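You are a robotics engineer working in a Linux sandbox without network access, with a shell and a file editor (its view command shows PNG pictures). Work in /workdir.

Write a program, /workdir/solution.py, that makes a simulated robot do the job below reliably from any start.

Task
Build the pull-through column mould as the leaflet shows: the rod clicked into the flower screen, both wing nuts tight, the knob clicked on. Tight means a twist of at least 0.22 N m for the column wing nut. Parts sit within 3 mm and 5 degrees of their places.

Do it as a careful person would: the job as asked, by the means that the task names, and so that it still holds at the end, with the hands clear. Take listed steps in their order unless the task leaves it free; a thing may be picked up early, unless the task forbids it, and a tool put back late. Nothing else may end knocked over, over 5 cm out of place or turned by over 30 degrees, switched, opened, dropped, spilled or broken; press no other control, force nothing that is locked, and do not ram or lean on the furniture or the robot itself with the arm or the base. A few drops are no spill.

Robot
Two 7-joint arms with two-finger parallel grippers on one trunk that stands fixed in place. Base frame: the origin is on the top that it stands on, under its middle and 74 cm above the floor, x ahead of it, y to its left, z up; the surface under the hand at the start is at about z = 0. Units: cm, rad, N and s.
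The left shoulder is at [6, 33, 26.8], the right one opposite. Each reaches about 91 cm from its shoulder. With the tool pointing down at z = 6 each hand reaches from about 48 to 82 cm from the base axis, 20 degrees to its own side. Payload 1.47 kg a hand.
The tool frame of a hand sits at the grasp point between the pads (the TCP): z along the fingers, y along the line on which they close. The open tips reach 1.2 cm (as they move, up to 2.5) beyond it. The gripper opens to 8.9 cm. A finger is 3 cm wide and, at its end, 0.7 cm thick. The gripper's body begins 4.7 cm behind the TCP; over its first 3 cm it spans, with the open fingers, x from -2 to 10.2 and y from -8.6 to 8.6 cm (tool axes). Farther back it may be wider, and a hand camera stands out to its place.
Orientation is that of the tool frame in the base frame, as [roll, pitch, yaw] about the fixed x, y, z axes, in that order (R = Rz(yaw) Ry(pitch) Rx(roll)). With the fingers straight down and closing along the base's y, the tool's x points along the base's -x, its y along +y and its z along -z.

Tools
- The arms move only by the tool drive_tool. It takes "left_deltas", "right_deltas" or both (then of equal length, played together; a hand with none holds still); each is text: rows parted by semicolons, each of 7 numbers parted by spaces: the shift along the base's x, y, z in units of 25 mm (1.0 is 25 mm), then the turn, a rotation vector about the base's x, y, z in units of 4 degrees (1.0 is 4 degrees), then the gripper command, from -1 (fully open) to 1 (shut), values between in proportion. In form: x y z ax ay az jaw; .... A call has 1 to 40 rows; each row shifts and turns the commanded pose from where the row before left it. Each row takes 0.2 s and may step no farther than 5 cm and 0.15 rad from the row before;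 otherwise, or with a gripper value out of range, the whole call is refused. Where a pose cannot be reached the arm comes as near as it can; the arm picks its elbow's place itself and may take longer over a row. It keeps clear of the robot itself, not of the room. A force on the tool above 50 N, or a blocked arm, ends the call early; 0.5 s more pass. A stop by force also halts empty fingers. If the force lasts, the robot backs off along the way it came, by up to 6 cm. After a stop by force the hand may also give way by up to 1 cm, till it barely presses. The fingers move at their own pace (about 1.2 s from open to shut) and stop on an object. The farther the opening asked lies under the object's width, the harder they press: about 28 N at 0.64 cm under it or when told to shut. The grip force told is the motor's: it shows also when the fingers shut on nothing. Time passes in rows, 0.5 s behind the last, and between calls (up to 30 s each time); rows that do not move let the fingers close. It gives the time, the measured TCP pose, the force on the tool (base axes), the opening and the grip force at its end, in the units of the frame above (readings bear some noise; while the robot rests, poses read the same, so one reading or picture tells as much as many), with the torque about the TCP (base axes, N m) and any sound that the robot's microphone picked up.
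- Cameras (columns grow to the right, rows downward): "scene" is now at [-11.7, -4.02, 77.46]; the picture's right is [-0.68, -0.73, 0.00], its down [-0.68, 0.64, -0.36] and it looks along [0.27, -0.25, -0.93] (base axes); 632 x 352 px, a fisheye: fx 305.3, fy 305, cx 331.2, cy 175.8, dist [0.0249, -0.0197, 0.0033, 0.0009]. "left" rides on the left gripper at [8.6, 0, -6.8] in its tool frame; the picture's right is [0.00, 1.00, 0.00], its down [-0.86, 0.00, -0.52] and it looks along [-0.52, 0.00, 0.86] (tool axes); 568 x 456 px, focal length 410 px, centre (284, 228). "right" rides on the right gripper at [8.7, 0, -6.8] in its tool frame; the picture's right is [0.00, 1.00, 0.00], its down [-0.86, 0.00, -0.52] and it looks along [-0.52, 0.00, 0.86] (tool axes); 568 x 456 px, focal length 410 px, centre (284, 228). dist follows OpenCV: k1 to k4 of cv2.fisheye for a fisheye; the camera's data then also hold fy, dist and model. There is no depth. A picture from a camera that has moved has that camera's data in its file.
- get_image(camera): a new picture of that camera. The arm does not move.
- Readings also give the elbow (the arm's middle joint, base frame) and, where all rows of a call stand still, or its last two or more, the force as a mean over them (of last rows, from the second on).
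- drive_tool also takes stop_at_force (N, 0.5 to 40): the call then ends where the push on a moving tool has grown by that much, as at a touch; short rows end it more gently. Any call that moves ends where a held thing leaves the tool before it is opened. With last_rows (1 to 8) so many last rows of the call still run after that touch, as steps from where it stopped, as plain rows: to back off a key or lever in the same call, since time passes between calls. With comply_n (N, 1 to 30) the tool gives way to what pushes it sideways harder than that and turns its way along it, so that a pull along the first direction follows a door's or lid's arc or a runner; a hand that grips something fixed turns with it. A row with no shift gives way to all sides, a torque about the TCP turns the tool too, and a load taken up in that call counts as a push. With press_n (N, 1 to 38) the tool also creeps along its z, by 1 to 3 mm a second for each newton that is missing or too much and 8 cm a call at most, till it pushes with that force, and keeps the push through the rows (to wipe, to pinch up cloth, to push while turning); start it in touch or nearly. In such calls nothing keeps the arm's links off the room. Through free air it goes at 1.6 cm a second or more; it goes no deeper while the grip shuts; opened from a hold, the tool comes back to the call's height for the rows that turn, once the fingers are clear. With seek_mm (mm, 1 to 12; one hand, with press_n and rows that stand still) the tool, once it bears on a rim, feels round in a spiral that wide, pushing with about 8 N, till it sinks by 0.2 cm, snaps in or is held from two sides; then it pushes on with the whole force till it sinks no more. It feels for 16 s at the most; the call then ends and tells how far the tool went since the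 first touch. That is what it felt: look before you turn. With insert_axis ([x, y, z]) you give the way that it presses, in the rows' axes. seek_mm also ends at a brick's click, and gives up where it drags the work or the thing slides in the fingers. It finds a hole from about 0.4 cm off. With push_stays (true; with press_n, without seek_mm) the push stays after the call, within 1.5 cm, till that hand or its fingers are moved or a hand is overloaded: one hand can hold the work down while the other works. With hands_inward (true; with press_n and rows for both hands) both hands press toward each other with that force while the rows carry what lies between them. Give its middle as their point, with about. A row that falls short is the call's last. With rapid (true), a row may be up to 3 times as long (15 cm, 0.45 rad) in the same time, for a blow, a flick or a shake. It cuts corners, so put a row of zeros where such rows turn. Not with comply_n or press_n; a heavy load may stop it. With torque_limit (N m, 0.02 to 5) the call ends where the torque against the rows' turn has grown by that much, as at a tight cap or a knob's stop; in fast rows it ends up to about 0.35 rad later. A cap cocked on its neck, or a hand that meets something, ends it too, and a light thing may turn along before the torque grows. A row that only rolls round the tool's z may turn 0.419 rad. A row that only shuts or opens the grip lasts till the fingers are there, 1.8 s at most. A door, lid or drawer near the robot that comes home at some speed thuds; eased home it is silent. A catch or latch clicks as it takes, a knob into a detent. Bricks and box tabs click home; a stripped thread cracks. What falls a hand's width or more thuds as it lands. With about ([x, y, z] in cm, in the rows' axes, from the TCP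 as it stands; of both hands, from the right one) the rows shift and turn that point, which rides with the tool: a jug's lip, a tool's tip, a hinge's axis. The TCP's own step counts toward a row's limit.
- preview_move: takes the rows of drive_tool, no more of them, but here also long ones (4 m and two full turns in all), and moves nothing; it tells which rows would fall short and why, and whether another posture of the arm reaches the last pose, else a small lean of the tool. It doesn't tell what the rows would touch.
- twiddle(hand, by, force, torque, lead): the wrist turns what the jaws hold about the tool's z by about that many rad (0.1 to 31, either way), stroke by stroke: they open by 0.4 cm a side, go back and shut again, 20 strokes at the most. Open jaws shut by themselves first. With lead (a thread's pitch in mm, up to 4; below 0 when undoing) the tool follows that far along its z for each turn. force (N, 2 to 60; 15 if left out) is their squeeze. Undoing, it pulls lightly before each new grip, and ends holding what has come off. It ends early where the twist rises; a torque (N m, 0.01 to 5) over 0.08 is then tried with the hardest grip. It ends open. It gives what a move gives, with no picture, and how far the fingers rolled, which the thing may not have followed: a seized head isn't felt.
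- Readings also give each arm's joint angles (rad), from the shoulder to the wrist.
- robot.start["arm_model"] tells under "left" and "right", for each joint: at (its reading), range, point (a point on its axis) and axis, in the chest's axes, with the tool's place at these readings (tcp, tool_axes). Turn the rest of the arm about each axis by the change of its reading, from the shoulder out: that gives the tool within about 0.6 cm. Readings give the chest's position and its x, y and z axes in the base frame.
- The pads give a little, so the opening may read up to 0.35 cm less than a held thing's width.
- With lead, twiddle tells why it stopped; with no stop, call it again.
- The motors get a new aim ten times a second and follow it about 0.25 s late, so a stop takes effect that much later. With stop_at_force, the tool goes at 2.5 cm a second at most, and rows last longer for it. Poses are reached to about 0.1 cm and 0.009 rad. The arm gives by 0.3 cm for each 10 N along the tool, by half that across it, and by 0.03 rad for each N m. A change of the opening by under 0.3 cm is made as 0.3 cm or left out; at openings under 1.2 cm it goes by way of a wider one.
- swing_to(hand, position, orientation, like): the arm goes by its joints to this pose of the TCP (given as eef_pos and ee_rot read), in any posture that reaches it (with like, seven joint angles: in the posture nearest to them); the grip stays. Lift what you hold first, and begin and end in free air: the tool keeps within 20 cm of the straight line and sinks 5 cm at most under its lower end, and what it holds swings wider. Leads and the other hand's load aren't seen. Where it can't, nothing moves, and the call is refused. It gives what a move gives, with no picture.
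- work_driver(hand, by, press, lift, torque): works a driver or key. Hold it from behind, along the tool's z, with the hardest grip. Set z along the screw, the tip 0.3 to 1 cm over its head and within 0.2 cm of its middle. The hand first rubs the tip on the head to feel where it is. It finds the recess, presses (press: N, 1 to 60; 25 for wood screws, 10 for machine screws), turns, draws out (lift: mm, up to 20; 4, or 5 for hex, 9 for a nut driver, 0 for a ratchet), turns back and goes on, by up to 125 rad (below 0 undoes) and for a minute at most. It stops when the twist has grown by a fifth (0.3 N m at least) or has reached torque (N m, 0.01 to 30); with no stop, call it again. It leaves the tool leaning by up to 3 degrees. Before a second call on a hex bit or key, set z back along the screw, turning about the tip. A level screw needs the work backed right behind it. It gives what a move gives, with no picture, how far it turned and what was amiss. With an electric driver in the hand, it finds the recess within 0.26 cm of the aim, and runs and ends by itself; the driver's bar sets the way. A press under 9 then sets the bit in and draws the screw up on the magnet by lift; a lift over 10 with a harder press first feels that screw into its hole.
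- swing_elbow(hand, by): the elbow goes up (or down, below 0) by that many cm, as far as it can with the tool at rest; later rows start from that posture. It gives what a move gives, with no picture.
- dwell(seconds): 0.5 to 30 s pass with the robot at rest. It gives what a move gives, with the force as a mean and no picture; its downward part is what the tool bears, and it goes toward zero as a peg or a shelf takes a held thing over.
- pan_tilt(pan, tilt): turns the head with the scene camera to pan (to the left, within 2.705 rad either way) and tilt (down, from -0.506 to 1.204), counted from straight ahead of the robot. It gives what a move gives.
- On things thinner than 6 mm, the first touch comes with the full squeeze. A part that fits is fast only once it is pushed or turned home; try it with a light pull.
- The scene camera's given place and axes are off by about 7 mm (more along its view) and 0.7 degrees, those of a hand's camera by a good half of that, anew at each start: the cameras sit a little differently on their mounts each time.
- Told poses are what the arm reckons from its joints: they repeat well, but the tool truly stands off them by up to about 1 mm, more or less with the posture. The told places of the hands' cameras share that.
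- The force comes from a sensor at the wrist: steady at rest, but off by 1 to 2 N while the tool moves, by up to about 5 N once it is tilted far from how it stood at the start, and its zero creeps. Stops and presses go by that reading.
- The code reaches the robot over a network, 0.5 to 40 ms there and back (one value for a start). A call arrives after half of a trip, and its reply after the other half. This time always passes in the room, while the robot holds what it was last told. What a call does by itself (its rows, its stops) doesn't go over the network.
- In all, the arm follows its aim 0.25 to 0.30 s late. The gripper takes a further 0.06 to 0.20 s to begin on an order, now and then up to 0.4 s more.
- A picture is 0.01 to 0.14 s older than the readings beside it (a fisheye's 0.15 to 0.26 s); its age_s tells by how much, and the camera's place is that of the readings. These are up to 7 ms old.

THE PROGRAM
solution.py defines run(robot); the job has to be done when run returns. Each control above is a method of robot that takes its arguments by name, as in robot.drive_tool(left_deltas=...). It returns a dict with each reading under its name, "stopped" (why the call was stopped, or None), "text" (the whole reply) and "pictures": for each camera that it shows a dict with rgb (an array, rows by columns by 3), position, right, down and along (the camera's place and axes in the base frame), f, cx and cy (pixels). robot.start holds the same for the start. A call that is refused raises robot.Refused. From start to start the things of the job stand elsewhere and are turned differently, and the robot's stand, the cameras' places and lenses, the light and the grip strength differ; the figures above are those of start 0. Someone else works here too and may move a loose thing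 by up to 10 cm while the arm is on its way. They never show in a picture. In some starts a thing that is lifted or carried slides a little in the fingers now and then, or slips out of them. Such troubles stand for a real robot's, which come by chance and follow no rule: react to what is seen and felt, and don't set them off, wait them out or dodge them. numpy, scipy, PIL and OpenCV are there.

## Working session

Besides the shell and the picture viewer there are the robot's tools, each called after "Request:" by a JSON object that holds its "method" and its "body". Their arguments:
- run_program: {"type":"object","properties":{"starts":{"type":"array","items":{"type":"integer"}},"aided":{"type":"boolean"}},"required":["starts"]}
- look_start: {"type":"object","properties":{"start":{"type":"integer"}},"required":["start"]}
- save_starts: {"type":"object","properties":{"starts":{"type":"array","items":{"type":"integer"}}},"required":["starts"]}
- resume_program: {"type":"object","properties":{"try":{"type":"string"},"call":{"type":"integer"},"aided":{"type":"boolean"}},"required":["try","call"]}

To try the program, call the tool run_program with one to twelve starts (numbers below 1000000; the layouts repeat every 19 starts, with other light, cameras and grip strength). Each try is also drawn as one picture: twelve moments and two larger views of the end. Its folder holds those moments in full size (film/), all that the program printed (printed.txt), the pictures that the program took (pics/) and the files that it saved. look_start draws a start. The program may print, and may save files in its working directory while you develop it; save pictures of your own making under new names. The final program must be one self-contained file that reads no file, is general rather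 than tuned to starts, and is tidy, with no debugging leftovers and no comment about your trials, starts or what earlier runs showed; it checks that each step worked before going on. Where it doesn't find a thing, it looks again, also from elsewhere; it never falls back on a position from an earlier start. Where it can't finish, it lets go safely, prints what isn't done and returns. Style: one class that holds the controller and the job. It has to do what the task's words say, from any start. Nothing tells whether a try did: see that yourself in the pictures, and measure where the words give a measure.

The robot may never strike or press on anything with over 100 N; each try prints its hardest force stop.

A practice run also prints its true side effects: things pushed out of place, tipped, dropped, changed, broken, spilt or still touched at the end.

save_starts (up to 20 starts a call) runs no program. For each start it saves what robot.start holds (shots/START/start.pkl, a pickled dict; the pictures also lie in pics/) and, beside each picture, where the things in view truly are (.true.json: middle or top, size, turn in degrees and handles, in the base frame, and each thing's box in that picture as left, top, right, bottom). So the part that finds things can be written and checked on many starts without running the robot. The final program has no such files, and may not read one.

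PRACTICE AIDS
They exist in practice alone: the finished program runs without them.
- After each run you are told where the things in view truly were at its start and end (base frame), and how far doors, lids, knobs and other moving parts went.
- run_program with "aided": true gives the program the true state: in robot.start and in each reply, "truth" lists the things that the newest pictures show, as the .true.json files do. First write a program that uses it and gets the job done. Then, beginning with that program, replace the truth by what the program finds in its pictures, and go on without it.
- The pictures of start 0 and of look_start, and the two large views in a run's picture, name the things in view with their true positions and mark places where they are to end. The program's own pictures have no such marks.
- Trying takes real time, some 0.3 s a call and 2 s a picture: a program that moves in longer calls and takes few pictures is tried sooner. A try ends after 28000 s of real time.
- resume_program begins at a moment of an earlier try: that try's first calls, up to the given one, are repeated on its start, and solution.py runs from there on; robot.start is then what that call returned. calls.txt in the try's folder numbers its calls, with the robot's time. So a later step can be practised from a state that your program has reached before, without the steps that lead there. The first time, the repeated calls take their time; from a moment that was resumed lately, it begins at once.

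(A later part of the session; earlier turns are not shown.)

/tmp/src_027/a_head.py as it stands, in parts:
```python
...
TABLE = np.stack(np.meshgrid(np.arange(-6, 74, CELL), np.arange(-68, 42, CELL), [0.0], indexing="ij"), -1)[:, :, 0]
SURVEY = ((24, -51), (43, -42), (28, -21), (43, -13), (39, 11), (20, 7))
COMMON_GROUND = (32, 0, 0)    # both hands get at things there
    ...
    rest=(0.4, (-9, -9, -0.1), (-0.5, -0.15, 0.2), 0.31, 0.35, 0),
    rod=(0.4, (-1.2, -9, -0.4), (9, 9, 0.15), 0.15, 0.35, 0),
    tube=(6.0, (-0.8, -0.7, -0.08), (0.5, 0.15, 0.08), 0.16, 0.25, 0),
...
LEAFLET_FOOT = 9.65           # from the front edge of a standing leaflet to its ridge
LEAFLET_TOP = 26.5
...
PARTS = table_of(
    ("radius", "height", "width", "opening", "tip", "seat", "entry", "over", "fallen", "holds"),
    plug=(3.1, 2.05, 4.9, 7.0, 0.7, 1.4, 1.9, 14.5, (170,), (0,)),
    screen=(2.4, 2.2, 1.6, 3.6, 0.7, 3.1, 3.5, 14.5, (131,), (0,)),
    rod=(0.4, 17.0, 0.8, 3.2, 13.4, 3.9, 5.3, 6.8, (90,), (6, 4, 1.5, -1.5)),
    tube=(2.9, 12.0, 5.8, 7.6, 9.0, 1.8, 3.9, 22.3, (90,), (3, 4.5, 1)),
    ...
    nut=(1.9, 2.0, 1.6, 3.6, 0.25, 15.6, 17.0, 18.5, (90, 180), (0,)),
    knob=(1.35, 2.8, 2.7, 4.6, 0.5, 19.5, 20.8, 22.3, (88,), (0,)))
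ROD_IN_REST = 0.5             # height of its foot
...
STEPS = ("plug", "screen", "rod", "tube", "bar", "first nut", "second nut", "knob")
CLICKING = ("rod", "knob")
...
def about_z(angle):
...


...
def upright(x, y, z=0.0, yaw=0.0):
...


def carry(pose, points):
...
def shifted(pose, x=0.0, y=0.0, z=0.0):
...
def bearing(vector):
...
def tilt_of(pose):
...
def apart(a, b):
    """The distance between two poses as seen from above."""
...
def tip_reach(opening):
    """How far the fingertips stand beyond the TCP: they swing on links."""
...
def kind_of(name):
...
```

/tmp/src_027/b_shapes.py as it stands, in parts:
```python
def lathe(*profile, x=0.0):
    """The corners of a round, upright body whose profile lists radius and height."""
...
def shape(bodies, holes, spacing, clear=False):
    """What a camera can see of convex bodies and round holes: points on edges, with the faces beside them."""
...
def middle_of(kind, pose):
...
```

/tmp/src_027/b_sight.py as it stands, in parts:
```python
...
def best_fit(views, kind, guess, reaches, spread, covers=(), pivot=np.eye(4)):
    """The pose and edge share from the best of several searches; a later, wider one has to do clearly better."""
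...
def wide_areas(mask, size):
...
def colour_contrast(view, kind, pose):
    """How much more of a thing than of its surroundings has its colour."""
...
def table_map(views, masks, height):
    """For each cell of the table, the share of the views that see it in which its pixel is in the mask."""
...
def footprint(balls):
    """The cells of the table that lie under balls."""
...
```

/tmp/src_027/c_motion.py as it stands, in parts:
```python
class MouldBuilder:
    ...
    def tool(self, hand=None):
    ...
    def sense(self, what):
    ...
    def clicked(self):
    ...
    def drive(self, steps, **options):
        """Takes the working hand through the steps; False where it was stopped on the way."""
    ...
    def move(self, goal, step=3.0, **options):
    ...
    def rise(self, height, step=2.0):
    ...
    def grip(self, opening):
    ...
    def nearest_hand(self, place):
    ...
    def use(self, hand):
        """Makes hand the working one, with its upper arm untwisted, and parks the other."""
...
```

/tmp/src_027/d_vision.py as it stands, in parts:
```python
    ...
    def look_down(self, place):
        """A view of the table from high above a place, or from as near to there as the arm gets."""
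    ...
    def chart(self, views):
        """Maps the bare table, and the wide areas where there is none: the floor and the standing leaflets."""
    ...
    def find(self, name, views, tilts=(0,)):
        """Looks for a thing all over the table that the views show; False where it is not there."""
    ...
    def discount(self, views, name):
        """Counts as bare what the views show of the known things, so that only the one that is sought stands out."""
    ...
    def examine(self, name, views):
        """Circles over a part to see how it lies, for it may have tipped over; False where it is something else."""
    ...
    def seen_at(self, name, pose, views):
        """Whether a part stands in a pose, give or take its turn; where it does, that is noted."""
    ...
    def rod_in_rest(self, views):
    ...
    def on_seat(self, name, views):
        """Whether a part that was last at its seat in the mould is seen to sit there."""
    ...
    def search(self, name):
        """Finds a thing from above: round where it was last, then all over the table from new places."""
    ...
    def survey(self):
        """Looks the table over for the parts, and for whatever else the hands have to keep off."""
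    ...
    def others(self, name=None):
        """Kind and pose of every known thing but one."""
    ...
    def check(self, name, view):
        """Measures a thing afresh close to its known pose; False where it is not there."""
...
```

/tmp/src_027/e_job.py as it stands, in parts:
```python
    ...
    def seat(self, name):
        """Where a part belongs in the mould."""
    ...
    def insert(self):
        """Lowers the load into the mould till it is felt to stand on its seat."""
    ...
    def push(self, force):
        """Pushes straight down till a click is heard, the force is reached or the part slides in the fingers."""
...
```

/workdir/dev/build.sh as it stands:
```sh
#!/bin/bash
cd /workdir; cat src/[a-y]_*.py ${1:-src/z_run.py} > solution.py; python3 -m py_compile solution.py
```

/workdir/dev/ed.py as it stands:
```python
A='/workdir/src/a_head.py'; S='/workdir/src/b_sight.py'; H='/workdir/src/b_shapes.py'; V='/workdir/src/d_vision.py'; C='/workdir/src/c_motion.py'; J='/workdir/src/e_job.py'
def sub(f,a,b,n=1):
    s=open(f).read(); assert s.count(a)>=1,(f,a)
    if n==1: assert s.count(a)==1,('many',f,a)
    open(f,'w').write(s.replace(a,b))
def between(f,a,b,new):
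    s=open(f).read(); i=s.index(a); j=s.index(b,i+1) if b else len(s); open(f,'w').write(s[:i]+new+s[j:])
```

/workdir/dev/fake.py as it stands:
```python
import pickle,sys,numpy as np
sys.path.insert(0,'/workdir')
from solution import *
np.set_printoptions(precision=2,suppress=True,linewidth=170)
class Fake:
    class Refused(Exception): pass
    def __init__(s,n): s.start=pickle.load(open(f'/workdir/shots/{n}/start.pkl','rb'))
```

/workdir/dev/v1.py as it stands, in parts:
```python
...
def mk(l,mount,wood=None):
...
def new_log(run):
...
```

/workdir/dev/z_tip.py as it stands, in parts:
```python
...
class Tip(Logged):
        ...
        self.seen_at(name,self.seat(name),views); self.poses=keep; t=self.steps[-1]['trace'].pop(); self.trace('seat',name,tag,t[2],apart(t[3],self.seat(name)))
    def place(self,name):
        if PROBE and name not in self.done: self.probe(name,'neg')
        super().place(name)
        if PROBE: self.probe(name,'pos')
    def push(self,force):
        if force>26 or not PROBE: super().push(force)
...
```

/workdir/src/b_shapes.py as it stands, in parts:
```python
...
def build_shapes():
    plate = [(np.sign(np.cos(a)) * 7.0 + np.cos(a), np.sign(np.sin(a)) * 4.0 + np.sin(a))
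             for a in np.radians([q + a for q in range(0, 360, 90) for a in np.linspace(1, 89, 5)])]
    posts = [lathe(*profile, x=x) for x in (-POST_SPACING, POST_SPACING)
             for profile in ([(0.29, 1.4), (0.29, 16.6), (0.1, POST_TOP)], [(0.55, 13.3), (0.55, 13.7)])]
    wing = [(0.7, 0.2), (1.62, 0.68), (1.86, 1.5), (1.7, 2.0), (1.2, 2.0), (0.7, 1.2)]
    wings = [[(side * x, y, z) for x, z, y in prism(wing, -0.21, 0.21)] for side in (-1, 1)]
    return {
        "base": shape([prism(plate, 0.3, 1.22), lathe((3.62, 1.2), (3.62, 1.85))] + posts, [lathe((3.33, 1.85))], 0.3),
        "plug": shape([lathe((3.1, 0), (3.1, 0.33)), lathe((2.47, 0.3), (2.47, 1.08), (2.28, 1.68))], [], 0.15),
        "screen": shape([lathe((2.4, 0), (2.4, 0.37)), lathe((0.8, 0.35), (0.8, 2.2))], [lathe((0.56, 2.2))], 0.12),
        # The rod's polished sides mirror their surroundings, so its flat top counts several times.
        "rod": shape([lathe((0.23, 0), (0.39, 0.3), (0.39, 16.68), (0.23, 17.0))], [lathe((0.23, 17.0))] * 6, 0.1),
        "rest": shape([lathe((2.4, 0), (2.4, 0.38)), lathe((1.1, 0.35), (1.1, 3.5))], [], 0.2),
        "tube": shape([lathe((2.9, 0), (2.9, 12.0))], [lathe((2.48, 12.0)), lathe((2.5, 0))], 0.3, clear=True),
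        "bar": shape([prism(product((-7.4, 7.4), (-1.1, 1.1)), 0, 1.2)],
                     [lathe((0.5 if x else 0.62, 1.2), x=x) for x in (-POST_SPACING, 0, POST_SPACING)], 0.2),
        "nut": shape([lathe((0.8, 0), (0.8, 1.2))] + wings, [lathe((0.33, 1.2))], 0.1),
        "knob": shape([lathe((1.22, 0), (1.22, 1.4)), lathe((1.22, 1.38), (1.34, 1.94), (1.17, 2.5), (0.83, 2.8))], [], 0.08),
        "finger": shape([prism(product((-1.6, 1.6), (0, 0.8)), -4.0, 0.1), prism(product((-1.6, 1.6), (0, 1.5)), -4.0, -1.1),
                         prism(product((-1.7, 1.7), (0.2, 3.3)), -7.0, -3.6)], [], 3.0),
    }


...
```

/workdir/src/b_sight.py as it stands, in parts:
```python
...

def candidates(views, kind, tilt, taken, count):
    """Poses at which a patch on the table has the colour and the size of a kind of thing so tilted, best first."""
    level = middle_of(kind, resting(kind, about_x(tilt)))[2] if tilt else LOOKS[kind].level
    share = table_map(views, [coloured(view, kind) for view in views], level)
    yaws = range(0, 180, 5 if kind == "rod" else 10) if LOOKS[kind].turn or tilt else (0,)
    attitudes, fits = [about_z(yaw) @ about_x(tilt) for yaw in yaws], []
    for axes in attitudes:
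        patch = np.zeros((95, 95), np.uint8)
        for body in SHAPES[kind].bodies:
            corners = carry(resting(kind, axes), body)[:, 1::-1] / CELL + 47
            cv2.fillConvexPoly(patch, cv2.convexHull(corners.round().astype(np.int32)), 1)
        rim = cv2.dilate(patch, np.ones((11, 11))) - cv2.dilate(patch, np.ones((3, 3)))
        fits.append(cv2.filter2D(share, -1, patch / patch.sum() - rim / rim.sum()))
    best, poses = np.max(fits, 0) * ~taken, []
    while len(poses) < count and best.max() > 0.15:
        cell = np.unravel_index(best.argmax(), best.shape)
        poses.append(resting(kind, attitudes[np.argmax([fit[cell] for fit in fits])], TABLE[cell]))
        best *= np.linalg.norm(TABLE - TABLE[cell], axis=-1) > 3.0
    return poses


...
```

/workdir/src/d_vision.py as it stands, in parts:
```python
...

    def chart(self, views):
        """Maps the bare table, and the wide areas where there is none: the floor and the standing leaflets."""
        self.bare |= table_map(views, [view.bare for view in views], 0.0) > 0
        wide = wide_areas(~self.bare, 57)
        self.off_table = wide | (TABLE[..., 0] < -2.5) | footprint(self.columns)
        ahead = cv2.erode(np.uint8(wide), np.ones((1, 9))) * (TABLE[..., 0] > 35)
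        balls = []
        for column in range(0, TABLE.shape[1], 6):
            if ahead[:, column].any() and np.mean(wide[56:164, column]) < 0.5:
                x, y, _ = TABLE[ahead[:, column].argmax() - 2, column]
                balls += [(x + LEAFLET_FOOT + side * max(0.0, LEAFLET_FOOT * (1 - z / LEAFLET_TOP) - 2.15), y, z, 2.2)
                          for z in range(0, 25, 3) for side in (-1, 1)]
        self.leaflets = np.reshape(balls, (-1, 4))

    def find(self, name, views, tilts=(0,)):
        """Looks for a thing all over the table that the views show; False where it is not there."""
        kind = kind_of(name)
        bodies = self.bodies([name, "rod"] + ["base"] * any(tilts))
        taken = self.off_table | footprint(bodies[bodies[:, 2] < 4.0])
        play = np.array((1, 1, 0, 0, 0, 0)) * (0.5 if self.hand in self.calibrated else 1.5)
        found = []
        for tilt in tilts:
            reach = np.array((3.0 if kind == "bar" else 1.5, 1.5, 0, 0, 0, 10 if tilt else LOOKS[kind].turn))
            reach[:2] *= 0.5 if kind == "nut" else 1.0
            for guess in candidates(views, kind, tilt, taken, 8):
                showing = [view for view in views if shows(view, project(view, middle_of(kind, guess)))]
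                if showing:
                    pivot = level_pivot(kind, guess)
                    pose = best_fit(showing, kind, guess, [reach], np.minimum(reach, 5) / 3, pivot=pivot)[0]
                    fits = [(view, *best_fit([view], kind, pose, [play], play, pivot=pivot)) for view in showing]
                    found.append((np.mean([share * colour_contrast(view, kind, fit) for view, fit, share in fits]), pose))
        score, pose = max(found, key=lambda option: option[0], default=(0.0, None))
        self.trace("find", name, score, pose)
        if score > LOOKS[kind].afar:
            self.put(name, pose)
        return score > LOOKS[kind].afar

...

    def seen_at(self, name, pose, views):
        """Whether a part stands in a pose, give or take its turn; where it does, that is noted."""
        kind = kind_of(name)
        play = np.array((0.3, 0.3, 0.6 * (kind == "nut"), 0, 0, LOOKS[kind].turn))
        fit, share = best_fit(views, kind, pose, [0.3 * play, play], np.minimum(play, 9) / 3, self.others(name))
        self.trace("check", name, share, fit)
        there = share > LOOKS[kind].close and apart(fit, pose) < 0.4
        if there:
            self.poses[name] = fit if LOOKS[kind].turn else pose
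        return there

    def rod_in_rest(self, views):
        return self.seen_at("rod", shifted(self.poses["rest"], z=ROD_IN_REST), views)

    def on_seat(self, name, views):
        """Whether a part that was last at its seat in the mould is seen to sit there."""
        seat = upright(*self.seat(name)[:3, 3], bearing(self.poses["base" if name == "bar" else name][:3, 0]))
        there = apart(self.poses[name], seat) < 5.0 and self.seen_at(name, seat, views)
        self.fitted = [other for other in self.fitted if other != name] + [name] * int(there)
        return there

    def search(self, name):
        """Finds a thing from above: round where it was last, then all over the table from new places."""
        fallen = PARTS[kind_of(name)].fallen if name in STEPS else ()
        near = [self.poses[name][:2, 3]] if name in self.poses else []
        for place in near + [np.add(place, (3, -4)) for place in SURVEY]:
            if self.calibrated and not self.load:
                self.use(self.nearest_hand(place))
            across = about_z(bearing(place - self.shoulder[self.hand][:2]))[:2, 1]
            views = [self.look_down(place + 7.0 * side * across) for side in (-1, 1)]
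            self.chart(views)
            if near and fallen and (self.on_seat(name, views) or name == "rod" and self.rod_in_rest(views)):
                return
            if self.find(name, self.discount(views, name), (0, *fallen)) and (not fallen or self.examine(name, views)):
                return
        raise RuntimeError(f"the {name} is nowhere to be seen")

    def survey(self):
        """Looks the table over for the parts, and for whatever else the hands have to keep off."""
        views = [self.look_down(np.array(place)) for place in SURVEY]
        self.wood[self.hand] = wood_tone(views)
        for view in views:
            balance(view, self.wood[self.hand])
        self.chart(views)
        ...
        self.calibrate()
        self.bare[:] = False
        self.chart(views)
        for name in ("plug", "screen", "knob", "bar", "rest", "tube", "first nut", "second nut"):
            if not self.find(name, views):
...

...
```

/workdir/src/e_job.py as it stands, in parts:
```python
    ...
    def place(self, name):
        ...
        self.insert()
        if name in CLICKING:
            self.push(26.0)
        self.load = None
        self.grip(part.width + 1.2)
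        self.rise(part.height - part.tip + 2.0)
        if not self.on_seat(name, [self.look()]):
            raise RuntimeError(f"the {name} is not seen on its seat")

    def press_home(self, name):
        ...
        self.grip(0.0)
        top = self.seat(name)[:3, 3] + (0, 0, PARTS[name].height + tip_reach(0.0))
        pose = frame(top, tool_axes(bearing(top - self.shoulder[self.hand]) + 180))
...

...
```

```bash
cd /workdir && python3 - <<'E'
import sys; sys.path.insert(0,'dev')
from ed import *
sub(H,"lathe((3.1, 0), (3.1, 0.33)), lathe((2.47, 0.3), (2.47, 1.08), (2.28, 1.68))","lathe((3.05, 0), (3.07, 0.36)), lathe((2.45, 0.3), (2.45, 1.08), (2.25, 1.68))")
sub(A,"(131,), (0,)","(131, 180), (0,)")
sub(A,"(88,), (0,)","(88, 180), (0,)")
sub(A,"(9, 9, 0.15), 0.15, 0.35, 0)","(9, 9, 0.15), 0.20, 0.35, 0)")
between(V,'    def seen_at','    def rod_in_rest','''    def seen_at(self, name, pose, views):
        """Whether a part stands in a pose, give or take the play that it has there; where it does, that is noted."""
        kind = kind_of(name)
        play = np.array({"rod": (0.1, 0.1, 0, 4, 4, 0), "nut": (0.3, 0.3, 0.6, 0, 0, 90)}.get(kind, (0.3, 0.3, 0, 0, 0, 0)))
        fit, share = best_fit(views, kind, pose, [0.3 * play, play], np.minimum(play, 9) / 3, self.others(name))
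        self.trace("check", name, share, fit)
        there = share > 0.33 and apart(fit, pose) < 0.4
        if kind in ("plug", "screen"):    # their seats have much the same outlines as they have
            there &= max(colour_contrast(view, kind, fit) for view in views) > 0.2
        if there:
            self.poses[name] = fit if kind == "nut" or tilt_of(fit) > 1.2 else pose
        return there

''')
between(V,'    def chart(','    def find(','''    def chart(self, views):
        """Maps the bare table, and gives the wide areas where there is none: the floor and the standing leaflets."""
        self.bare |= table_map(views, [view.bare for view in views], 0.0) > 0
        wide = wide_areas(~self.bare, 57)
        self.off_table = wide | (np.abs(TABLE[..., 0] - 27.5) > 30) | footprint(np.vstack([self.columns, self.leaflets]))
        return wide

''')
sub(S,'''def candidates(''','''def leaflet_balls(wide):
    """Balls for the leaflets, which stand like tents wherever a wide area ends the bare table ahead."""
    ahead = cv2.erode(np.uint8(wide), np.ones((1, 9))) * (TABLE[..., 0] > 35)
    balls = []
    for column in range(0, TABLE.shape[1], 6):
        if ahead[:, column].any() and np.mean(wide[56:164, column]) < 0.5:
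            x, y, _ = TABLE[ahead[:, column].argmax() - 2, column]
            balls += [(x + LEAFLET_FOOT + side * max(0.0, LEAFLET_FOOT * (1 - z / LEAFLET_TOP) - 2.15), y, z, 2.2)
                      for z in range(0, 25, 3) for side in (-1, 1)]
    return np.reshape(balls, (-1, 4))


def candidates(''')
sub(V,'''        self.chart(views)
        if not self.find("base", views):''','''        self.leaflets = leaflet_balls(self.chart(views))
        if not self.find("base", views):''')
sub(V,'''        self.bare[:] = False
        self.chart(views)
''','''        self.bare[:] = False
        self.leaflets = leaflet_balls(self.chart(views))
''')
between(V,'    def search(','    def survey(','''    def search(self, name):
        """Finds a thing from above: round where it was last, then all over the table from new places."""
        fallen = PARTS[kind_of(name)].fallen if name in STEPS else ()
        last = self.poses.get(name, upright(*COMMON_GROUND))
        for place in [last[:2, 3], *np.add(SURVEY, (3, -4))]:
            if self.calibrated and not self.load:
                self.use(self.nearest_hand(place))
            across = about_z(bearing(place - self.shoulder[self.hand][:2]))[:2, 1]
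            views = [self.look_down(place + 7.0 * side * across) for side in (-1, 1)]
            self.chart(views)
            if fallen and apart(last, self.seat(name)) < 5.0 and self.on_seat(name, views):
                return
            if name == "rod" and any(self.check("rest", view) for view in views) and self.rod_in_rest(views):
                return
            if self.find(name, self.discount(views, name), (0, *fallen)):
                if not fallen or self.examine(name, views):
                    return
                self.poses[name] = last
        raise RuntimeError(f"the {name} is nowhere to be seen")

''')
between(V,'    def on_seat','    def search(','''    def on_seat(self, name, views):
        """Whether a part is seen on its seat in the mould."""
        like = self.poses.get("base" if name == "bar" else name, np.eye(4))
        there = self.seen_at(name, upright(*self.seat(name)[:3, 3], bearing(like[:3, 0])), views)
        self.fitted = [other for other in self.fitted if other != name] + [name] * int(there)
        return there

''')
between(J,'    def push(','    def place(','''    def push(self, force, depth=0.6):
        """Pushes straight down till a click is heard, the force is reached or the hand has sunk by depth."""
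        floor = self.tool()[2, 3] - depth
        for _ in range(40):
            felt = self.sense("force")
            if self.clicked() or felt[2] > force or self.tool()[2, 3] < floor:
                break
            self.drive([shifted(self.aim[self.hand], *np.clip(0.015 * felt[:2], -0.05, 0.05), -0.25)] * 3)
        self.trace("push")
        aim = self.aim[self.hand]
        self.move(shifted(aim, z=self.tool()[2, 3] - aim[2, 3]))

''')
sub(J,'''        if name in CLICKING:
            self.push(26.0)
        self.load = None
        self.grip(part.width + 1.2)
        self.rise(part.height - part.tip + 2.0)
''','''        clear = shifted(self.aim[self.hand], z=part.height - part.tip + 2.0)
        if name == "plug":
            self.push(10.0)
        if name in CLICKING:
            self.push(26.0, 4.0 if name == "rod" else 0.6)    # a rod that slides in the fingers comes up against the palm
        self.load = None
        self.grip(part.width + 1.2)
        self.move(clear, 2.0)
''')
sub(J,"top = self.seat(name)[:3, 3] + (0, 0, PARTS[name].height + tip_reach(0.0))","top = carry(self.poses[name], (0, 0, PARTS[name].height)) + (0, 0, tip_reach(0.0))")
E
dev/build.sh dev/z_log.py; cd dev; cat > t31.py <<'E'
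from v1 import *
from fake import Fake
class M(MouldBuilder):
    def trace(s,*a): s.tr=a
R={}
for r in sorted(glob.glob('/workdir/runs/027*')+['/workdir/runs/025_start1']):
    log,steps,mount,wood,states=new_log(r.split('/')[-1]); m=M(Fake(0)); out=[]
    for i,l in enumerate(log):
        tr=[t for t in steps[l['step']].get('trace',[]) if t[0]=='check' and t[1]=='rod' and apart(t[3],l['poses']['rest'])<.6]
        if not tr: continue
        ls=log[i-1:i+1] if l['tool'][2,3]>40 else [l]; m.poses=dict(l['poses'])
        vs=[mk(x,mount[x['hand']],wood[x['hand']]) for x in ls]
        ok0=any(m.check('rest',v) for v in vs); s0=m.tr[2]
        ok=m.rod_in_rest(vs); o=[o for x in log[:i+1] for o in x['truth'] if o['name']=='pull rod'][-1]; there=o['tilt']<10 and np.linalg.norm(o['centre'][:2]-l['poses']['rest'][:2,3])<1.5
        out.append(f"{'+' if there else '-'}{'F'*(len(ls)-1)}{s0*100:.0f}:{m.tr[2]*100:.0f}"+(f"/t{o['tilt']}:{tilt_of(m.tr[3]):.1f}/e{np.linalg.norm(middle_of('rod',m.poses['rod'])-o['centre']):.2f}" if there else '')+'!!'*((ok and ok0)!=there))
    print(r[-11:],*out)
E
python3 t31.py
```

```text
Traceback (most recent call last):
  File "/workdir/dev/t31.py", line 15, in <module>
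    out.append(f"{'+' if there else '-'}{'F'*(len(ls)-1)}{s0*100:.0f}:{m.tr[2]*100:.0f}"+(f"/t{o['tilt']}:{tilt_of(m.tr[3]):.1f}/e{np.linalg.norm(middle_of('rod',m.poses['rod'])-o['centre']):.2f}" if there else '')+'!!'*((ok and ok0)!=there))
                                                                                                                                                                                                                       ~~~~^^~~~~~~~~~~~~~~~~~~~~
TypeError: can't multiply sequence by non-int of type 'numpy.bool'
```

```bash
cd /workdir/dev; sed -i "s/'!!'\*((ok and ok0)!=there)/'!!'*int((ok and ok0)!=there)/" t31.py; python3 t31.py
```

```text
/025_start1 +68:82/t0:0.3/e0.06 +70:80/t0:0.0/e0.04 -F76:19 +F68:52/t3:2.0/e0.86 +76:61/t3:2.2/e0.92 +F69:54/t3:2.1/e0.86 +F43:0/t3:0.0/e1.42!! +F75:22/t3:1.4/e1.33!! +F77:55/t3:2.9/e1.01 +F75:74/t3:1.8/e0.85 +F70:54/t3:2.2/e0.84 +F69:16/t3:6.4/e40.46!! +F44:0/t3:0.0/e36.91!! +F41:0/t3:0.0/e36.91!! +F74:20/t3:1.7/e46.18!! +F77:55/t3:2.7/e1.00 +F70:49/t3:1.9/e1.38 +80:39/t3:2.1/e0.88 +F71:48/t3:2.1/e0.87 +F45:0/t3:0.0/e1.39!! +F74:23/t3:0.4/e1.31!! +F78:56/t3:2.8/e0.99 +F76:72/t3:2.2/e0.89 +F75:49/t3:2.2/e0.84 +F69:6/t3:1.3/e40.00!! +F72:0/t3:0.0/e34.45!! +F41:0/t3:0.0/e34.45!! +F72:19/t3:1.7/e34.45!! +F77:52/t3:2.9/e1.02 +F77:74/t3:2.3/e0.90 +F70:50/t3:2.2/e0.84 +F69:38/t3:2.1/e0.77
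/027_start0 +70:80/t0:0.0/e0.04 +72:84/t0:0.0/e0.04 -F69:21 +F61:72/t0:0.1/e0.08 +66:81/t0:0.0/e0.08 +71:84/t0:0.0/e0.07 -F76:6 -F0:0 -F83:15 -F77:4 -F75:3 -F0:0 -F80:14 -F76:3
/027_start1 +67:83/t0:0.1/e0.04 +68:76/t0:0.0/e0.06 -F67:18 -F78:27 +F63:73/t0:0.1/e0.04 +66:83/t0:0.1/e0.05 +70:79/t0:0.4/e0.03
027_start14 +67:80/t0:0.0/e0.01 +73:85/t0:0.1/e0.02 -F76:7 +F60:49/t3:2.4/e0.17 +F0:0/t3:0.0/e0.43!! +F82:0/t3:0.0/e26.35!! +F74:45/t3:2.0/e0.12 +F70:62/t3:3.0/e0.29 +F65:59/t3:3.1/e0.25 +F74:53/t3:3.0/e0.13
/027_start2 +66:84/t0:0.0/e0.04 +72:83/t0:0.0/e0.02 -F73:17 +F63:62/t0:0.0/e0.14 +74:86/t0:0.0/e0.04 +76:87/t0:0.5/e0.04
/027_start5 +64:84/t0:0.0/e0.08 +67:62/t0:0.1/e0.08 -F67:26 +F61:73/t0:0.1/e0.11 +73:83/t0:0.0/e0.10 +76:86/t0:0.0/e0.08
/027_start7 +72:80/t0:0.0/e0.09 +76:86/t0:0.0/e0.07 -F75:9 -F77:8 -F0:0 -F77:9 -F78:3 +F62:71/t0:0.0/e0.04 +72:80/t0:0.0/e0.02 +76:86/t0:0.1/e0.04
```

Request:
{"method": "run_program", "body": {"starts": [8,9,10,11,17,50,51,52,53,54,55,56], "aided": true}}

```text
start 8: the program ran to its end; ended at 800 s after 591 calls; force stops 0; side effects: none; picture: runs/028_start8/film.png
truly, at the start (base frame, cm): column mould base middle [34.0, -26.9, 8.5], turned -108.0 degrees; silicone end plug middle [9.8, -11.2, 1.0], turned 79.0 degrees; flower screen middle [13.7, -25.2, 1.1], turned -65.0 degrees; mould tube middle [30.2, 3.7, 6.0], turned 36.0 degrees; guide bar middle [46.1, -37.6, 0.6], turned 98.0 degrees; pull rod middle [42.7, -10.4, 9.0], turned -97.0 degrees; pull knob middle [16.5, -17.6, 1.4], turned 12.0 degrees; column wing nut middle [23.1, -31.5, 1.0], turned -96.0 degrees; column wing nut middle [32.2, -40.5, 1.0], turned 16.0 degrees; rod rest middle [42.7, -10.4, 1.8], turned -97.0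 degrees; column mould leaflet middle [59.8, -25.2, 13.3], turned -91.0 degrees; letter e block middle [24.8, 17.0, 1.2], turned -90.0 degrees; letter k block middle [18.3, 11.5, 1.2], turned 90.0 degrees; letter o block middle [18.3, 17.0, 1.2], turned -90.0 degrees; soap stamp leaflet middle [51.7, 28.5, 13.3], turned -90.0 degrees
truly, at the end (base frame, cm): column mould base middle [33.9, -26.9, 8.5], turned -108.0 degrees; silicone end plug middle [34.0, -26.9, 2.4], turned -73.0 degrees; flower screen middle [33.9, -26.9, 4.2], turned -127.0 degrees; mould tube middle [34.0, -26.9, 7.8], turned 49.0 degrees; guide bar middle [33.9, -26.9, 14.4], turned -108.0 degrees; pull rod middle [33.9, -26.9, 12.3], turned -116.0 degrees; pull knob middle [33.9, -26.9, 20.8], turned -35.0 degrees; column wing nut middle [35.8, -21.2, 16.0], turned -108.0 degrees; column wing nut middle [32.1, -32.6, 16.0], turned -45.0 degrees; column mould leaflet middle [59.8, -25.2, 13.3], turned -91.0 degrees; blender stand base middle [31.8, 89.7, 1.5], turned -90.0 degrees; rod rest middle [42.7, -10.4, 1.8], turned -97.0 degrees; stand blender shaft middle [21.8, 110.0, 9.0], turned -90.0 degrees
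done 8 1391

start 9: the program ran to its end; ended at 1122 s after 1028 calls; force stops 14, the hardest at 80 N; side effects: none; picture: runs/028_start9/film.png
truly, at the start (base frame, cm): column mould base middle [19.9, -8.6, 8.5], turned -100.0 degrees; silicone end plug middle [35.4, -21.9, 1.0], turned -57.0 degrees; flower screen middle [44.8, -29.6, 1.1], turned -70.0 degrees; mould tube middle [36.8, 15.3, 6.0], turned 87.0 degrees; guide bar middle [29.5, -30.4, 0.6], turned -172.0 degrees; pull rod middle [45.1, 0.5, 9.0], turned -103.0 degrees; pull knob middle [46.4, -11.6, 1.4], turned 79.0 degrees; column wing nut middle [44.8, -5.2, 1.0], turned -16.0 degrees; rod rest middle [45.1, 0.5, 1.8], turned -103.0 degrees; column mould leaflet middle [63.8, -13.1, 13.3], turned -89.0 degrees; letter i block middle [29.8, 26.5, 1.2], turned -90.0 degrees; letter k block middle [23.3, 26.5, 1.2], turned 90.0 degrees
truly, at the end (base frame, cm): column mould base middle [19.9, -8.9, 8.5], turned -99.0 degrees; silicone end plug middle [19.9, -9.0, 2.4], turned 41.0 degrees; flower screen middle [14.4, -20.5, 2.4], turned -24.0 degrees; mould tube middle [32.8, 6.9, 6.0], turned -163.0 degrees; guide bar middle [29.5, -30.4, 0.6], turned -172.0 degrees; pull rod middle [18.7, -13.7, 3.2], turned -42.0 degrees; pull knob middle [46.4, -11.6, 1.4], turned 79.0 degrees; column wing nut middle [44.8, -5.2, 1.0], turned -16.0 degrees; rod rest middle [45.1, 0.5, 1.8], turned -103.0 degrees; letter i block middle [29.8, 26.5, 1.2], turned -90.0 degrees; letter k block middle [23.3, 26.5, 1.2], turned 90.0 degrees; letter e block middle [29.8, 32.0, 1.2], turned -90.0 degrees; letter o block middle [23.3, 32.0, 1.2], turned -90.0 degrees
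Trying again: the tube does not go down onto its seat.
Trying again: the tube slipped out of the fingers.
Trying again: the tube does not go down onto its seat.
Stopped: the tube does not go down onto its seat. Not done: tube, bar, first nut, second nut, knob.
done 3 1935

start 10: the program ran to its end; ended at 787 s after 602 calls; force stops 0; side effects: none; picture: runs/028_start10/film.png
truly, at the start (base frame, cm): column mould base middle [33.2, -33.9, 8.5], turned -81.0 degrees; silicone end plug middle [25.8, -4.3, 1.0], turned 100.0 degrees; flower screen middle [51.7, -4.6, 1.1], turned -75.0 degrees; mould tube middle [37.9, -16.2, 6.0], turned -31.0 degrees; guide bar middle [13.3, -52.9, 0.6], turned 29.0 degrees; pull rod middle [47.1, -13.6, 9.0], turned -75.0 degrees; pull knob middle [24.9, -50.8, 1.4], turned -23.0 degrees; column wing nut middle [33.5, -53.8, 1.0], turned 1.0 degrees; column wing nut middle [19.8, -33.8, 1.0], turned -173.0 degrees; rod rest middle [47.1, -13.6, 1.8], turned -75.0 degrees; soap stamp leaflet middle [56.7, 23.5, 13.3], turned -90.0 degrees; letter i block middle [29.8, 6.5, 1.2], turned -90.0 degrees; letter e block middle [29.8, 12.0, 1.2], turned -90.0 degrees; letter k block middle [23.3, 6.5, 1.2], turned 90.0 degrees; letter o block middle [23.3, 12.0, 1.2], turned -90.0 degrees; column mould leaflet middle [62.6, -31.8, 13.3], turned -93.0 degrees
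truly, at the end (base frame, cm): column mould base middle [33.1, -33.9, 8.5], turned -81.0 degrees; silicone end plug middle [33.1, -33.9, 2.4], turned -13.0 degrees; flower screen middle [33.1, -33.9, 4.2], turned -141.0 degrees; mould tube middle [33.1, -33.9, 7.8], turned -138.0 degrees; guide bar middle [33.1, -33.9, 14.4], turned 99.0 degrees; pull rod middle [33.1, -33.9, 12.3], turned -110.0 degrees; pull knob middle [33.1, -33.9, 20.8], turned 16.0 degrees; column wing nut middle [32.2, -28.0, 16.0], turned -9.0 degrees; column wing nut middle [34.1, -39.8, 16.0], turned -63.0 degrees; column mould leaflet middle [62.6, -31.8, 13.3], turned -93.0 degrees; blender stand base middle [36.8, 84.8, 1.5], turned -90.0 degrees; rod rest middle [47.1, -13.5, 1.8], turned -75.0 degrees
HEARD thud 98.2
Trying again: the plug slipped out of the fingers.
HEARD thud 513.9
Trying again: the second nut slipped out of the fingers.
done 8 1362

start 11: the program ran to its end; ended at 675 s after 518 calls; force stops 0; side effects: none; picture: runs/028_start11/film.png
truly, at the start (base frame, cm): column mould base middle [30.4, -7.0, 8.5], turned 177.0 degrees; silicone end plug middle [28.8, 18.6, 1.0], turned 90.0 degrees; flower screen middle [19.0, 10.9, 1.1], turned -81.0 degrees; mould tube middle [49.2, -9.6, 6.0], turned -78.0 degrees; guide bar middle [30.0, -21.1, 0.6], turned 48.0 degrees; pull rod middle [34.0, 7.7, 9.0], turned -125.0 degrees; pull knob middle [43.2, -28.0, 1.4], turned 73.0 degrees; column wing nut middle [39.8, -21.4, 1.0], turned 51.0 degrees; column wing nut middle [50.2, -20.8, 1.0], turned -64.0 degrees; column mould leaflet middle [64.2, -10.0, 13.3], turned -90.0 degrees; rod rest middle [34.0, 7.7, 1.8], turned -125.0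 degrees; letter i block middle [29.8, 26.5, 1.2], turned -90.0 degrees
truly, at the end (base frame, cm): column mould base middle [30.4, -7.0, 8.5], turned 177.0 degrees; silicone end plug middle [30.4, -6.9, 2.4], turned 57.0 degrees; flower screen middle [30.4, -6.9, 4.2], turned -130.0 degrees; mould tube middle [30.4, -6.9, 7.8], turned -96.0 degrees; guide bar middle [30.5, -6.9, 14.4], turned -2.0 degrees; pull rod middle [30.4, -6.9, 12.3], turned -146.0 degrees; pull knob middle [30.4, -6.9, 20.8], turned 100.0 degrees; column wing nut middle [24.4, -6.7, 16.0], turned 14.0 degrees; column wing nut middle [36.4, -7.2, 16.0], turned -14.0 degrees; rod rest middle [34.0, 7.7, 1.8], turned -125.0 degrees; holder arm middle [35.3, 83.3, 0.7], turned -180.0 degrees; kaolin dose jar middle [36.3, 71.5, 2.8], turned -90.0 degrees; column mould leaflet middle [64.2, -10.0, 13.3], turned -90.0 degrees
done 8 1233

start 17: the program ran to its end; ended at 2563 s after 1702 calls; force stops 0; side effects: none; picture: runs/028_start17/film.png
truly, at the start (base frame, cm): column mould base middle [43.8, -33.6, 8.5], turned -79.0 degrees; silicone end plug middle [35.6, 7.2, 1.0], turned 145.0 degrees; flower screen middle [47.8, -3.2, 1.1], turned -160.0 degrees; mould tube middle [28.9, -5.2, 6.0], turned -137.0 degrees; guide bar middle [27.8, -22.2, 0.6], turned 177.0 degrees; pull rod middle [41.4, -12.5, 9.0], turned -80.0 degrees; pull knob middle [14.6, -24.5, 1.4], turned 73.0 degrees; column wing nut middle [31.5, -31.3, 1.0], turned -3.0 degrees; column wing nut middle [20.1, -14.0, 1.0], turned 111.0 degrees; rod rest middle [41.4, -12.5, 1.8], turned -80.0 degrees; column mould leaflet middle [64.2, -20.0, 13.3], turned -90.0 degrees; letter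 k block middle [23.3, 16.5, 1.2], turned 90.0 degrees; letter e block middle [29.8, 22.0, 1.2], turned -90.0 degrees; letter o block middle [23.3, 22.0, 1.2], turned -90.0 degrees; soap stamp leaflet middle [56.7, 33.5, 13.3], turned -90.0 degrees
truly, at the end (base frame, cm): column mould base middle [43.6, -33.6, 8.5], turned -80.0 degrees; silicone end plug middle [43.6, -33.6, 2.4], turned 36.0 degrees; flower screen middle [43.6, -33.6, 4.2], turned 104.0 degrees; mould tube middle [43.6, -33.6, 7.8], turned 97.0 degrees; guide bar middle [43.6, -33.6, 14.4], turned 99.0 degrees; pull rod middle [43.6, -33.6, 12.3], turned -112.0 degrees; pull knob middle [37.2, -2.8, 1.3], turned 45.0 degrees; column wing nut middle [42.6, -27.7, 16.0], turned -151.0 degrees; column wing nut middle [44.6, -39.5, 16.0], turned -64.0 degrees; rod rest middle [41.4, -12.5, 1.8], turned -80.0 degrees; letter k block middle [23.3, 16.5, 1.2], turned 90.0 degrees; letter e block middle [29.8, 22.0, 1.2], turned -90.0 degrees; letter o block middle [23.3, 22.0, 1.2], turned -90.0 degrees; holder arm middle [35.3, 73.3, 0.7], turned 180.0 degrees; blender stand base middle [36.8, 94.7, 1.5], turned -90.0 degrees
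HEARD thud 748.5
Trying again: the knob slipped out of the fingers.
Trying again: could not get hold of the knob.
Trying again: could not get hold of the knob.
Stopped: the knob slipped out of the fingers. Not done: knob.
done 7 3646

start 50: the program ran to its end; ended at 669 s after 531 calls; force stops 0; side effects: none; picture: runs/028_start50/film.png
truly, at the start (base frame, cm): column mould base middle [37.2, -27.3, 8.5], turned -141.0 degrees; silicone end plug middle [18.6, -14.2, 1.0], turned 10.0 degrees; flower screen middle [20.2, 4.7, 1.1], turned -68.0 degrees; mould tube middle [43.5, -3.3, 6.0], turned 85.0 degrees; guide bar middle [21.9, -28.1, 0.6], turned -78.0 degrees; pull rod middle [33.8, -10.0, 9.0], turned -116.0 degrees; pull knob middle [45.4, -14.9, 1.4], turned 163.0 degrees; column wing nut middle [37.8, -43.8, 1.0], turned 51.0 degrees; column mould leaflet middle [64.2, -20.8, 13.3], turned -88.0 degrees; rod rest middle [33.8, -10.0, 1.8], turned -116.0 degrees; letter i block middle [29.8, 16.5, 1.2], turned -90.0 degrees; letter k block middle [23.3, 16.5, 1.2], turned 90.0 degrees; letter e block middle [29.8, 22.0, 1.2], turned -90.0 degrees
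truly, at the end (base frame, cm): column mould base middle [37.2, -27.3, 8.5], turned -142.0 degrees; silicone end plug middle [37.2, -27.3, 2.4], turned 19.0 degrees; flower screen middle [37.1, -27.4, 4.2], turned -71.0 degrees; mould tube middle [37.2, -27.4, 7.8], turned 78.0 degrees; guide bar middle [37.1, -27.3, 14.4], turned -142.0 degrees; pull rod middle [37.1, -27.4, 12.3], turned -155.0 degrees; pull knob middle [37.1, -27.4, 20.8], turned 111.0 degrees; column wing nut middle [41.9, -23.6, 16.0], turned -36.0 degrees; column wing nut middle [32.5, -31.0, 16.0], turned -37.0 degrees; column mould leaflet middle [64.2, -20.8, 13.3], turned -88.0 degrees; rod rest middle [33.8, -10.0, 1.8], turned -116.0 degrees
done 8 1230

start 51: the program ran to its end; ended at 771 s after 609 calls; force stops 0; side effects: none; picture: runs/028_start51/film.png
truly, at the start (base frame, cm): column mould base middle [34.3, -7.4, 8.5], turned -5.0 degrees; silicone end plug middle [18.1, 1.6, 1.0], turned -73.0 degrees; flower screen middle [33.7, -26.7, 1.1], turned -29.0 degrees; mould tube middle [19.5, 16.2, 6.0], turned 159.0 degrees; guide bar middle [40.3, -22.3, 0.6], turned 91.0 degrees; pull rod middle [38.6, 8.4, 9.0], turned -78.0 degrees; pull knob middle [15.6, -13.1, 1.4], turned -141.0 degrees; column wing nut middle [44.7, -34.8, 1.0], turned 119.0 degrees; column wing nut middle [45.8, -24.6, 1.0], turned -172.0 degrees; column mould leaflet middle [59.2, -10.0, 13.3], turned -90.0 degrees; rod rest middle [38.6, 8.4, 1.8], turned -78.0 degrees
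truly, at the end (base frame, cm): column mould base middle [34.1, -6.5, 8.5], turned -14.0 degrees; silicone end plug middle [34.1, -6.5, 2.4], turned -103.0 degrees; flower screen middle [34.1, -6.5, 4.2], turned -102.0 degrees; mould tube middle [34.1, -6.5, 7.8], turned 84.0 degrees; guide bar middle [34.2, -6.4, 14.4], turned 165.0 degrees; pull rod middle [34.1, -6.5, 12.3], turned -93.0 degrees; pull knob middle [34.1, -6.5, 20.8], turned -155.0 degrees; column wing nut middle [40.0, -8.0, 16.0], turned 132.0 degrees; column wing nut middle [28.3, -5.0, 16.0], turned -164.0 degrees; column mould leaflet middle [59.2, -10.0, 13.3], turned -90.0 degrees; rod rest middle [38.6, 8.4, 1.8], turned -78.0 degrees; oats dose jar middle [39.8, 71.5, 2.8], turned -90.0 degrees
done 8 1408

start 52: the program ran to its end; ended at 826 s after 615 calls; force stops 0; side effects: none; picture: runs/028_start52/film.png
truly, at the start (base frame, cm): column mould base middle [16.7, -8.4, 8.5], turned -153.0 degrees; silicone end plug middle [19.2, 9.8, 1.0], turned 56.0 degrees; flower screen middle [34.6, 12.4, 1.1], turned -66.0 degrees; mould tube middle [35.1, -0.2, 6.0], turned -136.0 degrees; guide bar middle [20.6, -23.3, 0.6], turned 176.0 degrees; pull rod middle [44.2, -3.9, 9.0], turned -78.0 degrees; pull knob middle [39.2, -14.2, 1.4], turned 18.0 degrees; column wing nut middle [42.4, -20.1, 1.0], turned 47.0 degrees; column wing nut middle [24.4, -32.3, 1.0], turned 49.0 degrees; rod rest middle [44.2, -3.9, 1.8], turned -78.0 degrees; column mould leaflet middle [59.7, -15.1, 13.3], turned -89.0 degrees; letter i block middle [24.8, 21.5, 1.2], turned -90.0 degrees; letter e block middle [24.8, 27.0, 1.2], turned -90.0 degrees; letter k block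 middle [18.3, 21.5, 1.2], turned 90.0 degrees; soap stamp leaflet middle [51.7, 38.5, 13.3], turned -90.0 degrees
truly, at the end (base frame, cm): column mould base middle [16.8, -8.4, 8.5], turned -153.0 degrees; silicone end plug middle [16.8, -8.4, 2.4], turned 37.0 degrees; flower screen middle [16.7, -8.4, 4.2], turned -130.0 degrees; mould tube middle [16.7, -8.4, 7.8], turned -169.0 degrees; guide bar middle [16.8, -8.4, 14.4], turned -153.0 degrees; pull rod middle [16.7, -8.4, 12.3], turned -35.0 degrees; pull knob middle [16.7, -8.4, 20.8], turned 0.0 degrees; column wing nut middle [22.1, -5.7, 16.0], turned 11.0 degrees; column wing nut middle [11.4, -11.1, 16.0], turned 30.0 degrees
Trying again: the second nut does not come tight on the bar.
done 8 1420

start 53: the program ran to its end; ended at 708 s after 539 calls; force stops 0; side effects: none; picture: runs/028_start53/film.png
truly, at the start (base frame, cm): column mould base middle [38.0, -18.7, 8.5], turned -82.0 degrees; silicone end plug middle [23.6, 4.6, 1.0], turned 120.0 degrees; flower screen middle [44.2, 5.2, 1.1], turned -6.0 degrees; mould tube middle [35.0, 2.4, 6.0], turned -127.0 degrees; guide bar middle [23.1, -14.9, 0.6], turned -87.0 degrees; pull rod middle [44.5, -4.2, 9.0], turned -72.0 degrees; pull knob middle [43.1, -48.2, 1.4], turned 60.0 degrees; column wing nut middle [27.3, -40.3, 1.0], turned -161.0 degrees; column wing nut middle [48.0, -32.3, 1.0], turned 96.0 degrees; rod rest middle [44.5, -4.2, 1.8], turned -72.0 degrees; column mould leaflet middle [63.6, -23.0, 13.3], turned -86.0 degrees; letter k block middle [23.3, 16.5, 1.2], turned 90.0 degrees; letter e block middle [29.8, 22.0, 1.2], turned -90.0 degrees; letter o block middle [23.3, 22.0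, 1.2], turned -90.0 degrees; soap stamp leaflet middle [56.7, 33.5, 13.3], turned -90.0 degrees
truly, at the end (base frame, cm): column mould base middle [38.0, -18.8, 8.5], turned -82.0 degrees; silicone end plug middle [37.9, -18.8, 2.4], turned 19.0 degrees; flower screen middle [37.9, -18.8, 4.2], turned -32.0 degrees; mould tube middle [38.0, -18.7, 7.8], turned -74.0 degrees; guide bar middle [38.0, -18.8, 14.4], turned -83.0 degrees; pull rod middle [37.9, -18.8, 12.3], turned -80.0 degrees; pull knob middle [37.9, -18.8, 20.8], turned 98.0 degrees; column wing nut middle [38.8, -24.7, 16.0], turned 142.0 degrees; column wing nut middle [37.2, -12.8, 16.0], turned 173.0 degrees; column mould leaflet middle [63.6, -23.0, 13.3], turned -86.0 degrees; rod rest middle [44.5, -4.2, 1.8], turned -72.0 degrees; holder arm middle [35.3, 73.3, 0.7], turned -180.0 degrees; blender stand base middle [36.8, 94.8, 1.5], turned -90.0 degrees
done 8 1304

start 54: the program ran to its end; ended at 758 s after 564 calls; force stops 0; side effects: none; picture: runs/028_start54/film.png
truly, at the start (base frame, cm): column mould base middle [36.1, -9.3, 8.5], turned 2.0 degrees; silicone end plug middle [21.1, -0.6, 1.0], turned -124.0 degrees; flower screen middle [35.3, 4.7, 1.1], turned 48.0 degrees; mould tube middle [42.0, 15.4, 6.0], turned 159.0 degrees; guide bar middle [55.6, -31.4, 0.6], turned 10.0 degrees; pull rod middle [45.7, 2.1, 9.0], turned -100.0 degrees; pull knob middle [43.2, -19.5, 1.4], turned 83.0 degrees; column wing nut middle [18.8, -15.7, 1.0], turned -118.0 degrees; column wing nut middle [30.3, -27.7, 1.0], turned 41.0 degrees; column mould leaflet middle [61.5, -5.2, 13.3], turned -91.0 degrees; rod rest middle [45.7, 2.1, 1.8],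 turned -100.0 degrees
truly, at the end (base frame, cm): column mould base middle [36.1, -9.2, 8.5], turned 2.0 degrees; silicone end plug middle [36.1, -9.2, 2.4], turned 149.0 degrees; flower screen middle [36.0, -9.3, 4.2], turned 11.0 degrees; mould tube middle [36.1, -9.3, 7.8], turned 117.0 degrees; guide bar middle [36.1, -9.3, 14.4], turned 2.0 degrees; pull rod middle [36.0, -9.3, 12.3], turned -112.0 degrees; pull knob middle [36.0, -9.3, 20.8], turned 85.0 degrees; column wing nut middle [42.1, -9.1, 16.0], turned 169.0 degrees; column wing nut middle [30.1, -9.4, 16.0], turned 6.0 degrees; column mould leaflet middle [61.5, -5.2, 13.3], turned -91.0 degrees; rod rest middle [45.7, 2.1, 1.8], turned -100.0 degrees; kaolin dose jar middle [36.3, 71.5, 2.8], turned -90.0 degrees
Trying again: the second nut slipped out of the fingers.
done 8 1349

start 55: the program ran to its end; ended at 748 s after 572 calls; force stops 0; side effects: none; picture: runs/028_start55/film.png
truly, at the start (base frame, cm): column mould base middle [43.8, -33.6, 8.5], turned -79.0 degrees; silicone end plug middle [35.6, 7.2, 1.0], turned 145.0 degrees; flower screen middle [47.8, -3.2, 1.1], turned -160.0 degrees; mould tube middle [28.9, -5.2, 6.0], turned -137.0 degrees; guide bar middle [27.8, -22.2, 0.6], turned 177.0 degrees; pull rod middle [41.4, -12.5, 9.0], turned -80.0 degrees; pull knob middle [14.6, -24.5, 1.4], turned 73.0 degrees; column wing nut middle [31.5, -31.3, 1.0], turned -3.0 degrees; column wing nut middle [20.1, -14.0, 1.0], turned 111.0 degrees; rod rest middle [41.4, -12.5, 1.8], turned -80.0 degrees; column mould leaflet middle [64.2, -20.0, 13.3], turned -90.0 degrees; letter e block middle [29.8, 22.0, 1.2], turned -90.0 degrees; letter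 k block middle [23.3, 16.5, 1.2], turned 90.0 degrees; letter o block middle [23.3, 22.0, 1.2], turned -90.0 degrees; soap stamp leaflet middle [56.7, 33.5, 13.3], turned -90.0 degrees
truly, at the end (base frame, cm): column mould base middle [43.8, -33.5, 8.5], turned -80.0 degrees; silicone end plug middle [43.8, -33.5, 2.4], turned 142.0 degrees; flower screen middle [43.7, -33.5, 4.2], turned -135.0 degrees; mould tube middle [43.7, -33.5, 7.8], turned 113.0 degrees; guide bar middle [43.7, -33.6, 14.4], turned 101.0 degrees; pull rod middle [43.7, -33.5, 12.3], turned -114.0 degrees; pull knob middle [43.7, -33.5, 20.8], turned 23.0 degrees; column wing nut middle [44.9, -39.4, 16.0], turned -33.0 degrees; column wing nut middle [42.7, -27.6, 16.0], turned -33.0 degrees; column mould leaflet middle [64.2, -20.0, 13.3], turned -90.0 degrees; rod rest middle [41.4, -12.5, 1.8], turned -80.0 degrees; holder arm middle [35.3, 73.3, 0.7], turned 180.0 degrees; blender stand base middle [36.8, 94.7, 1.5], turned -90.0 degrees
done 8 1351

start 56: the program ran to its end; ended at 762 s after 575 calls; force stops 0; side effects: none; picture: runs/028_start56/film.png
truly, at the start (base frame, cm): column mould base middle [15.3, 1.2, 8.5], turned 3.0 degrees; silicone end plug middle [16.7, -15.0, 1.0], turned -30.0 degrees; flower screen middle [13.5, 11.3, 1.1], turned 156.0 degrees; mould tube middle [39.4, 6.6, 6.0], turned -106.0 degrees; guide bar middle [35.3, -32.2, 0.6], turned -159.0 degrees; pull rod middle [28.3, -8.8, 9.0], turned -79.0 degrees; pull knob middle [14.7, -24.0, 1.4], turned 90.0 degrees; column wing nut middle [41.5, -21.1, 1.0], turned -48.0 degrees; column mould leaflet middle [57.4, -15.6, 13.3], turned -93.0 degrees; rod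 rest middle [28.3, -8.8, 1.8], turned -79.0 degrees
truly, at the end (base frame, cm): column mould base middle [15.3, 1.2, 8.5], turned 3.0 degrees; silicone end plug middle [15.3, 1.2, 2.4], turned -58.0 degrees; flower screen middle [15.3, 1.2, 4.2], turned 113.0 degrees; mould tube middle [15.3, 1.2, 7.8], turned 32.0 degrees; guide bar middle [15.3, 1.3, 14.4], turned 3.0 degrees; pull rod middle [15.3, 1.2, 12.3], turned -57.0 degrees; pull knob middle [14.7, -24.0, 1.4], turned 90.0 degrees; column wing nut middle [21.3, 1.5, 16.0], turned -160.0 degrees; column wing nut middle [9.3, 0.9, 16.0], turned 171.0 degrees; rod rest middle [28.3, -8.8, 1.8], turned -79.0 degrees; oats dose jar middle [39.8, 71.5, 2.8], turned -90.0 degrees
Trying again: the plug slipped out of the fingers.
Trying again: the tube slipped out of the fingers.
Trying again: the second nut does not come tight on the bar.
Trying again: the second nut is not on its post.
Trying again: the second nut is not on its post.
Stopped: the second nut is not on its post. Not done: second nut, knob.
done 6 1314
```

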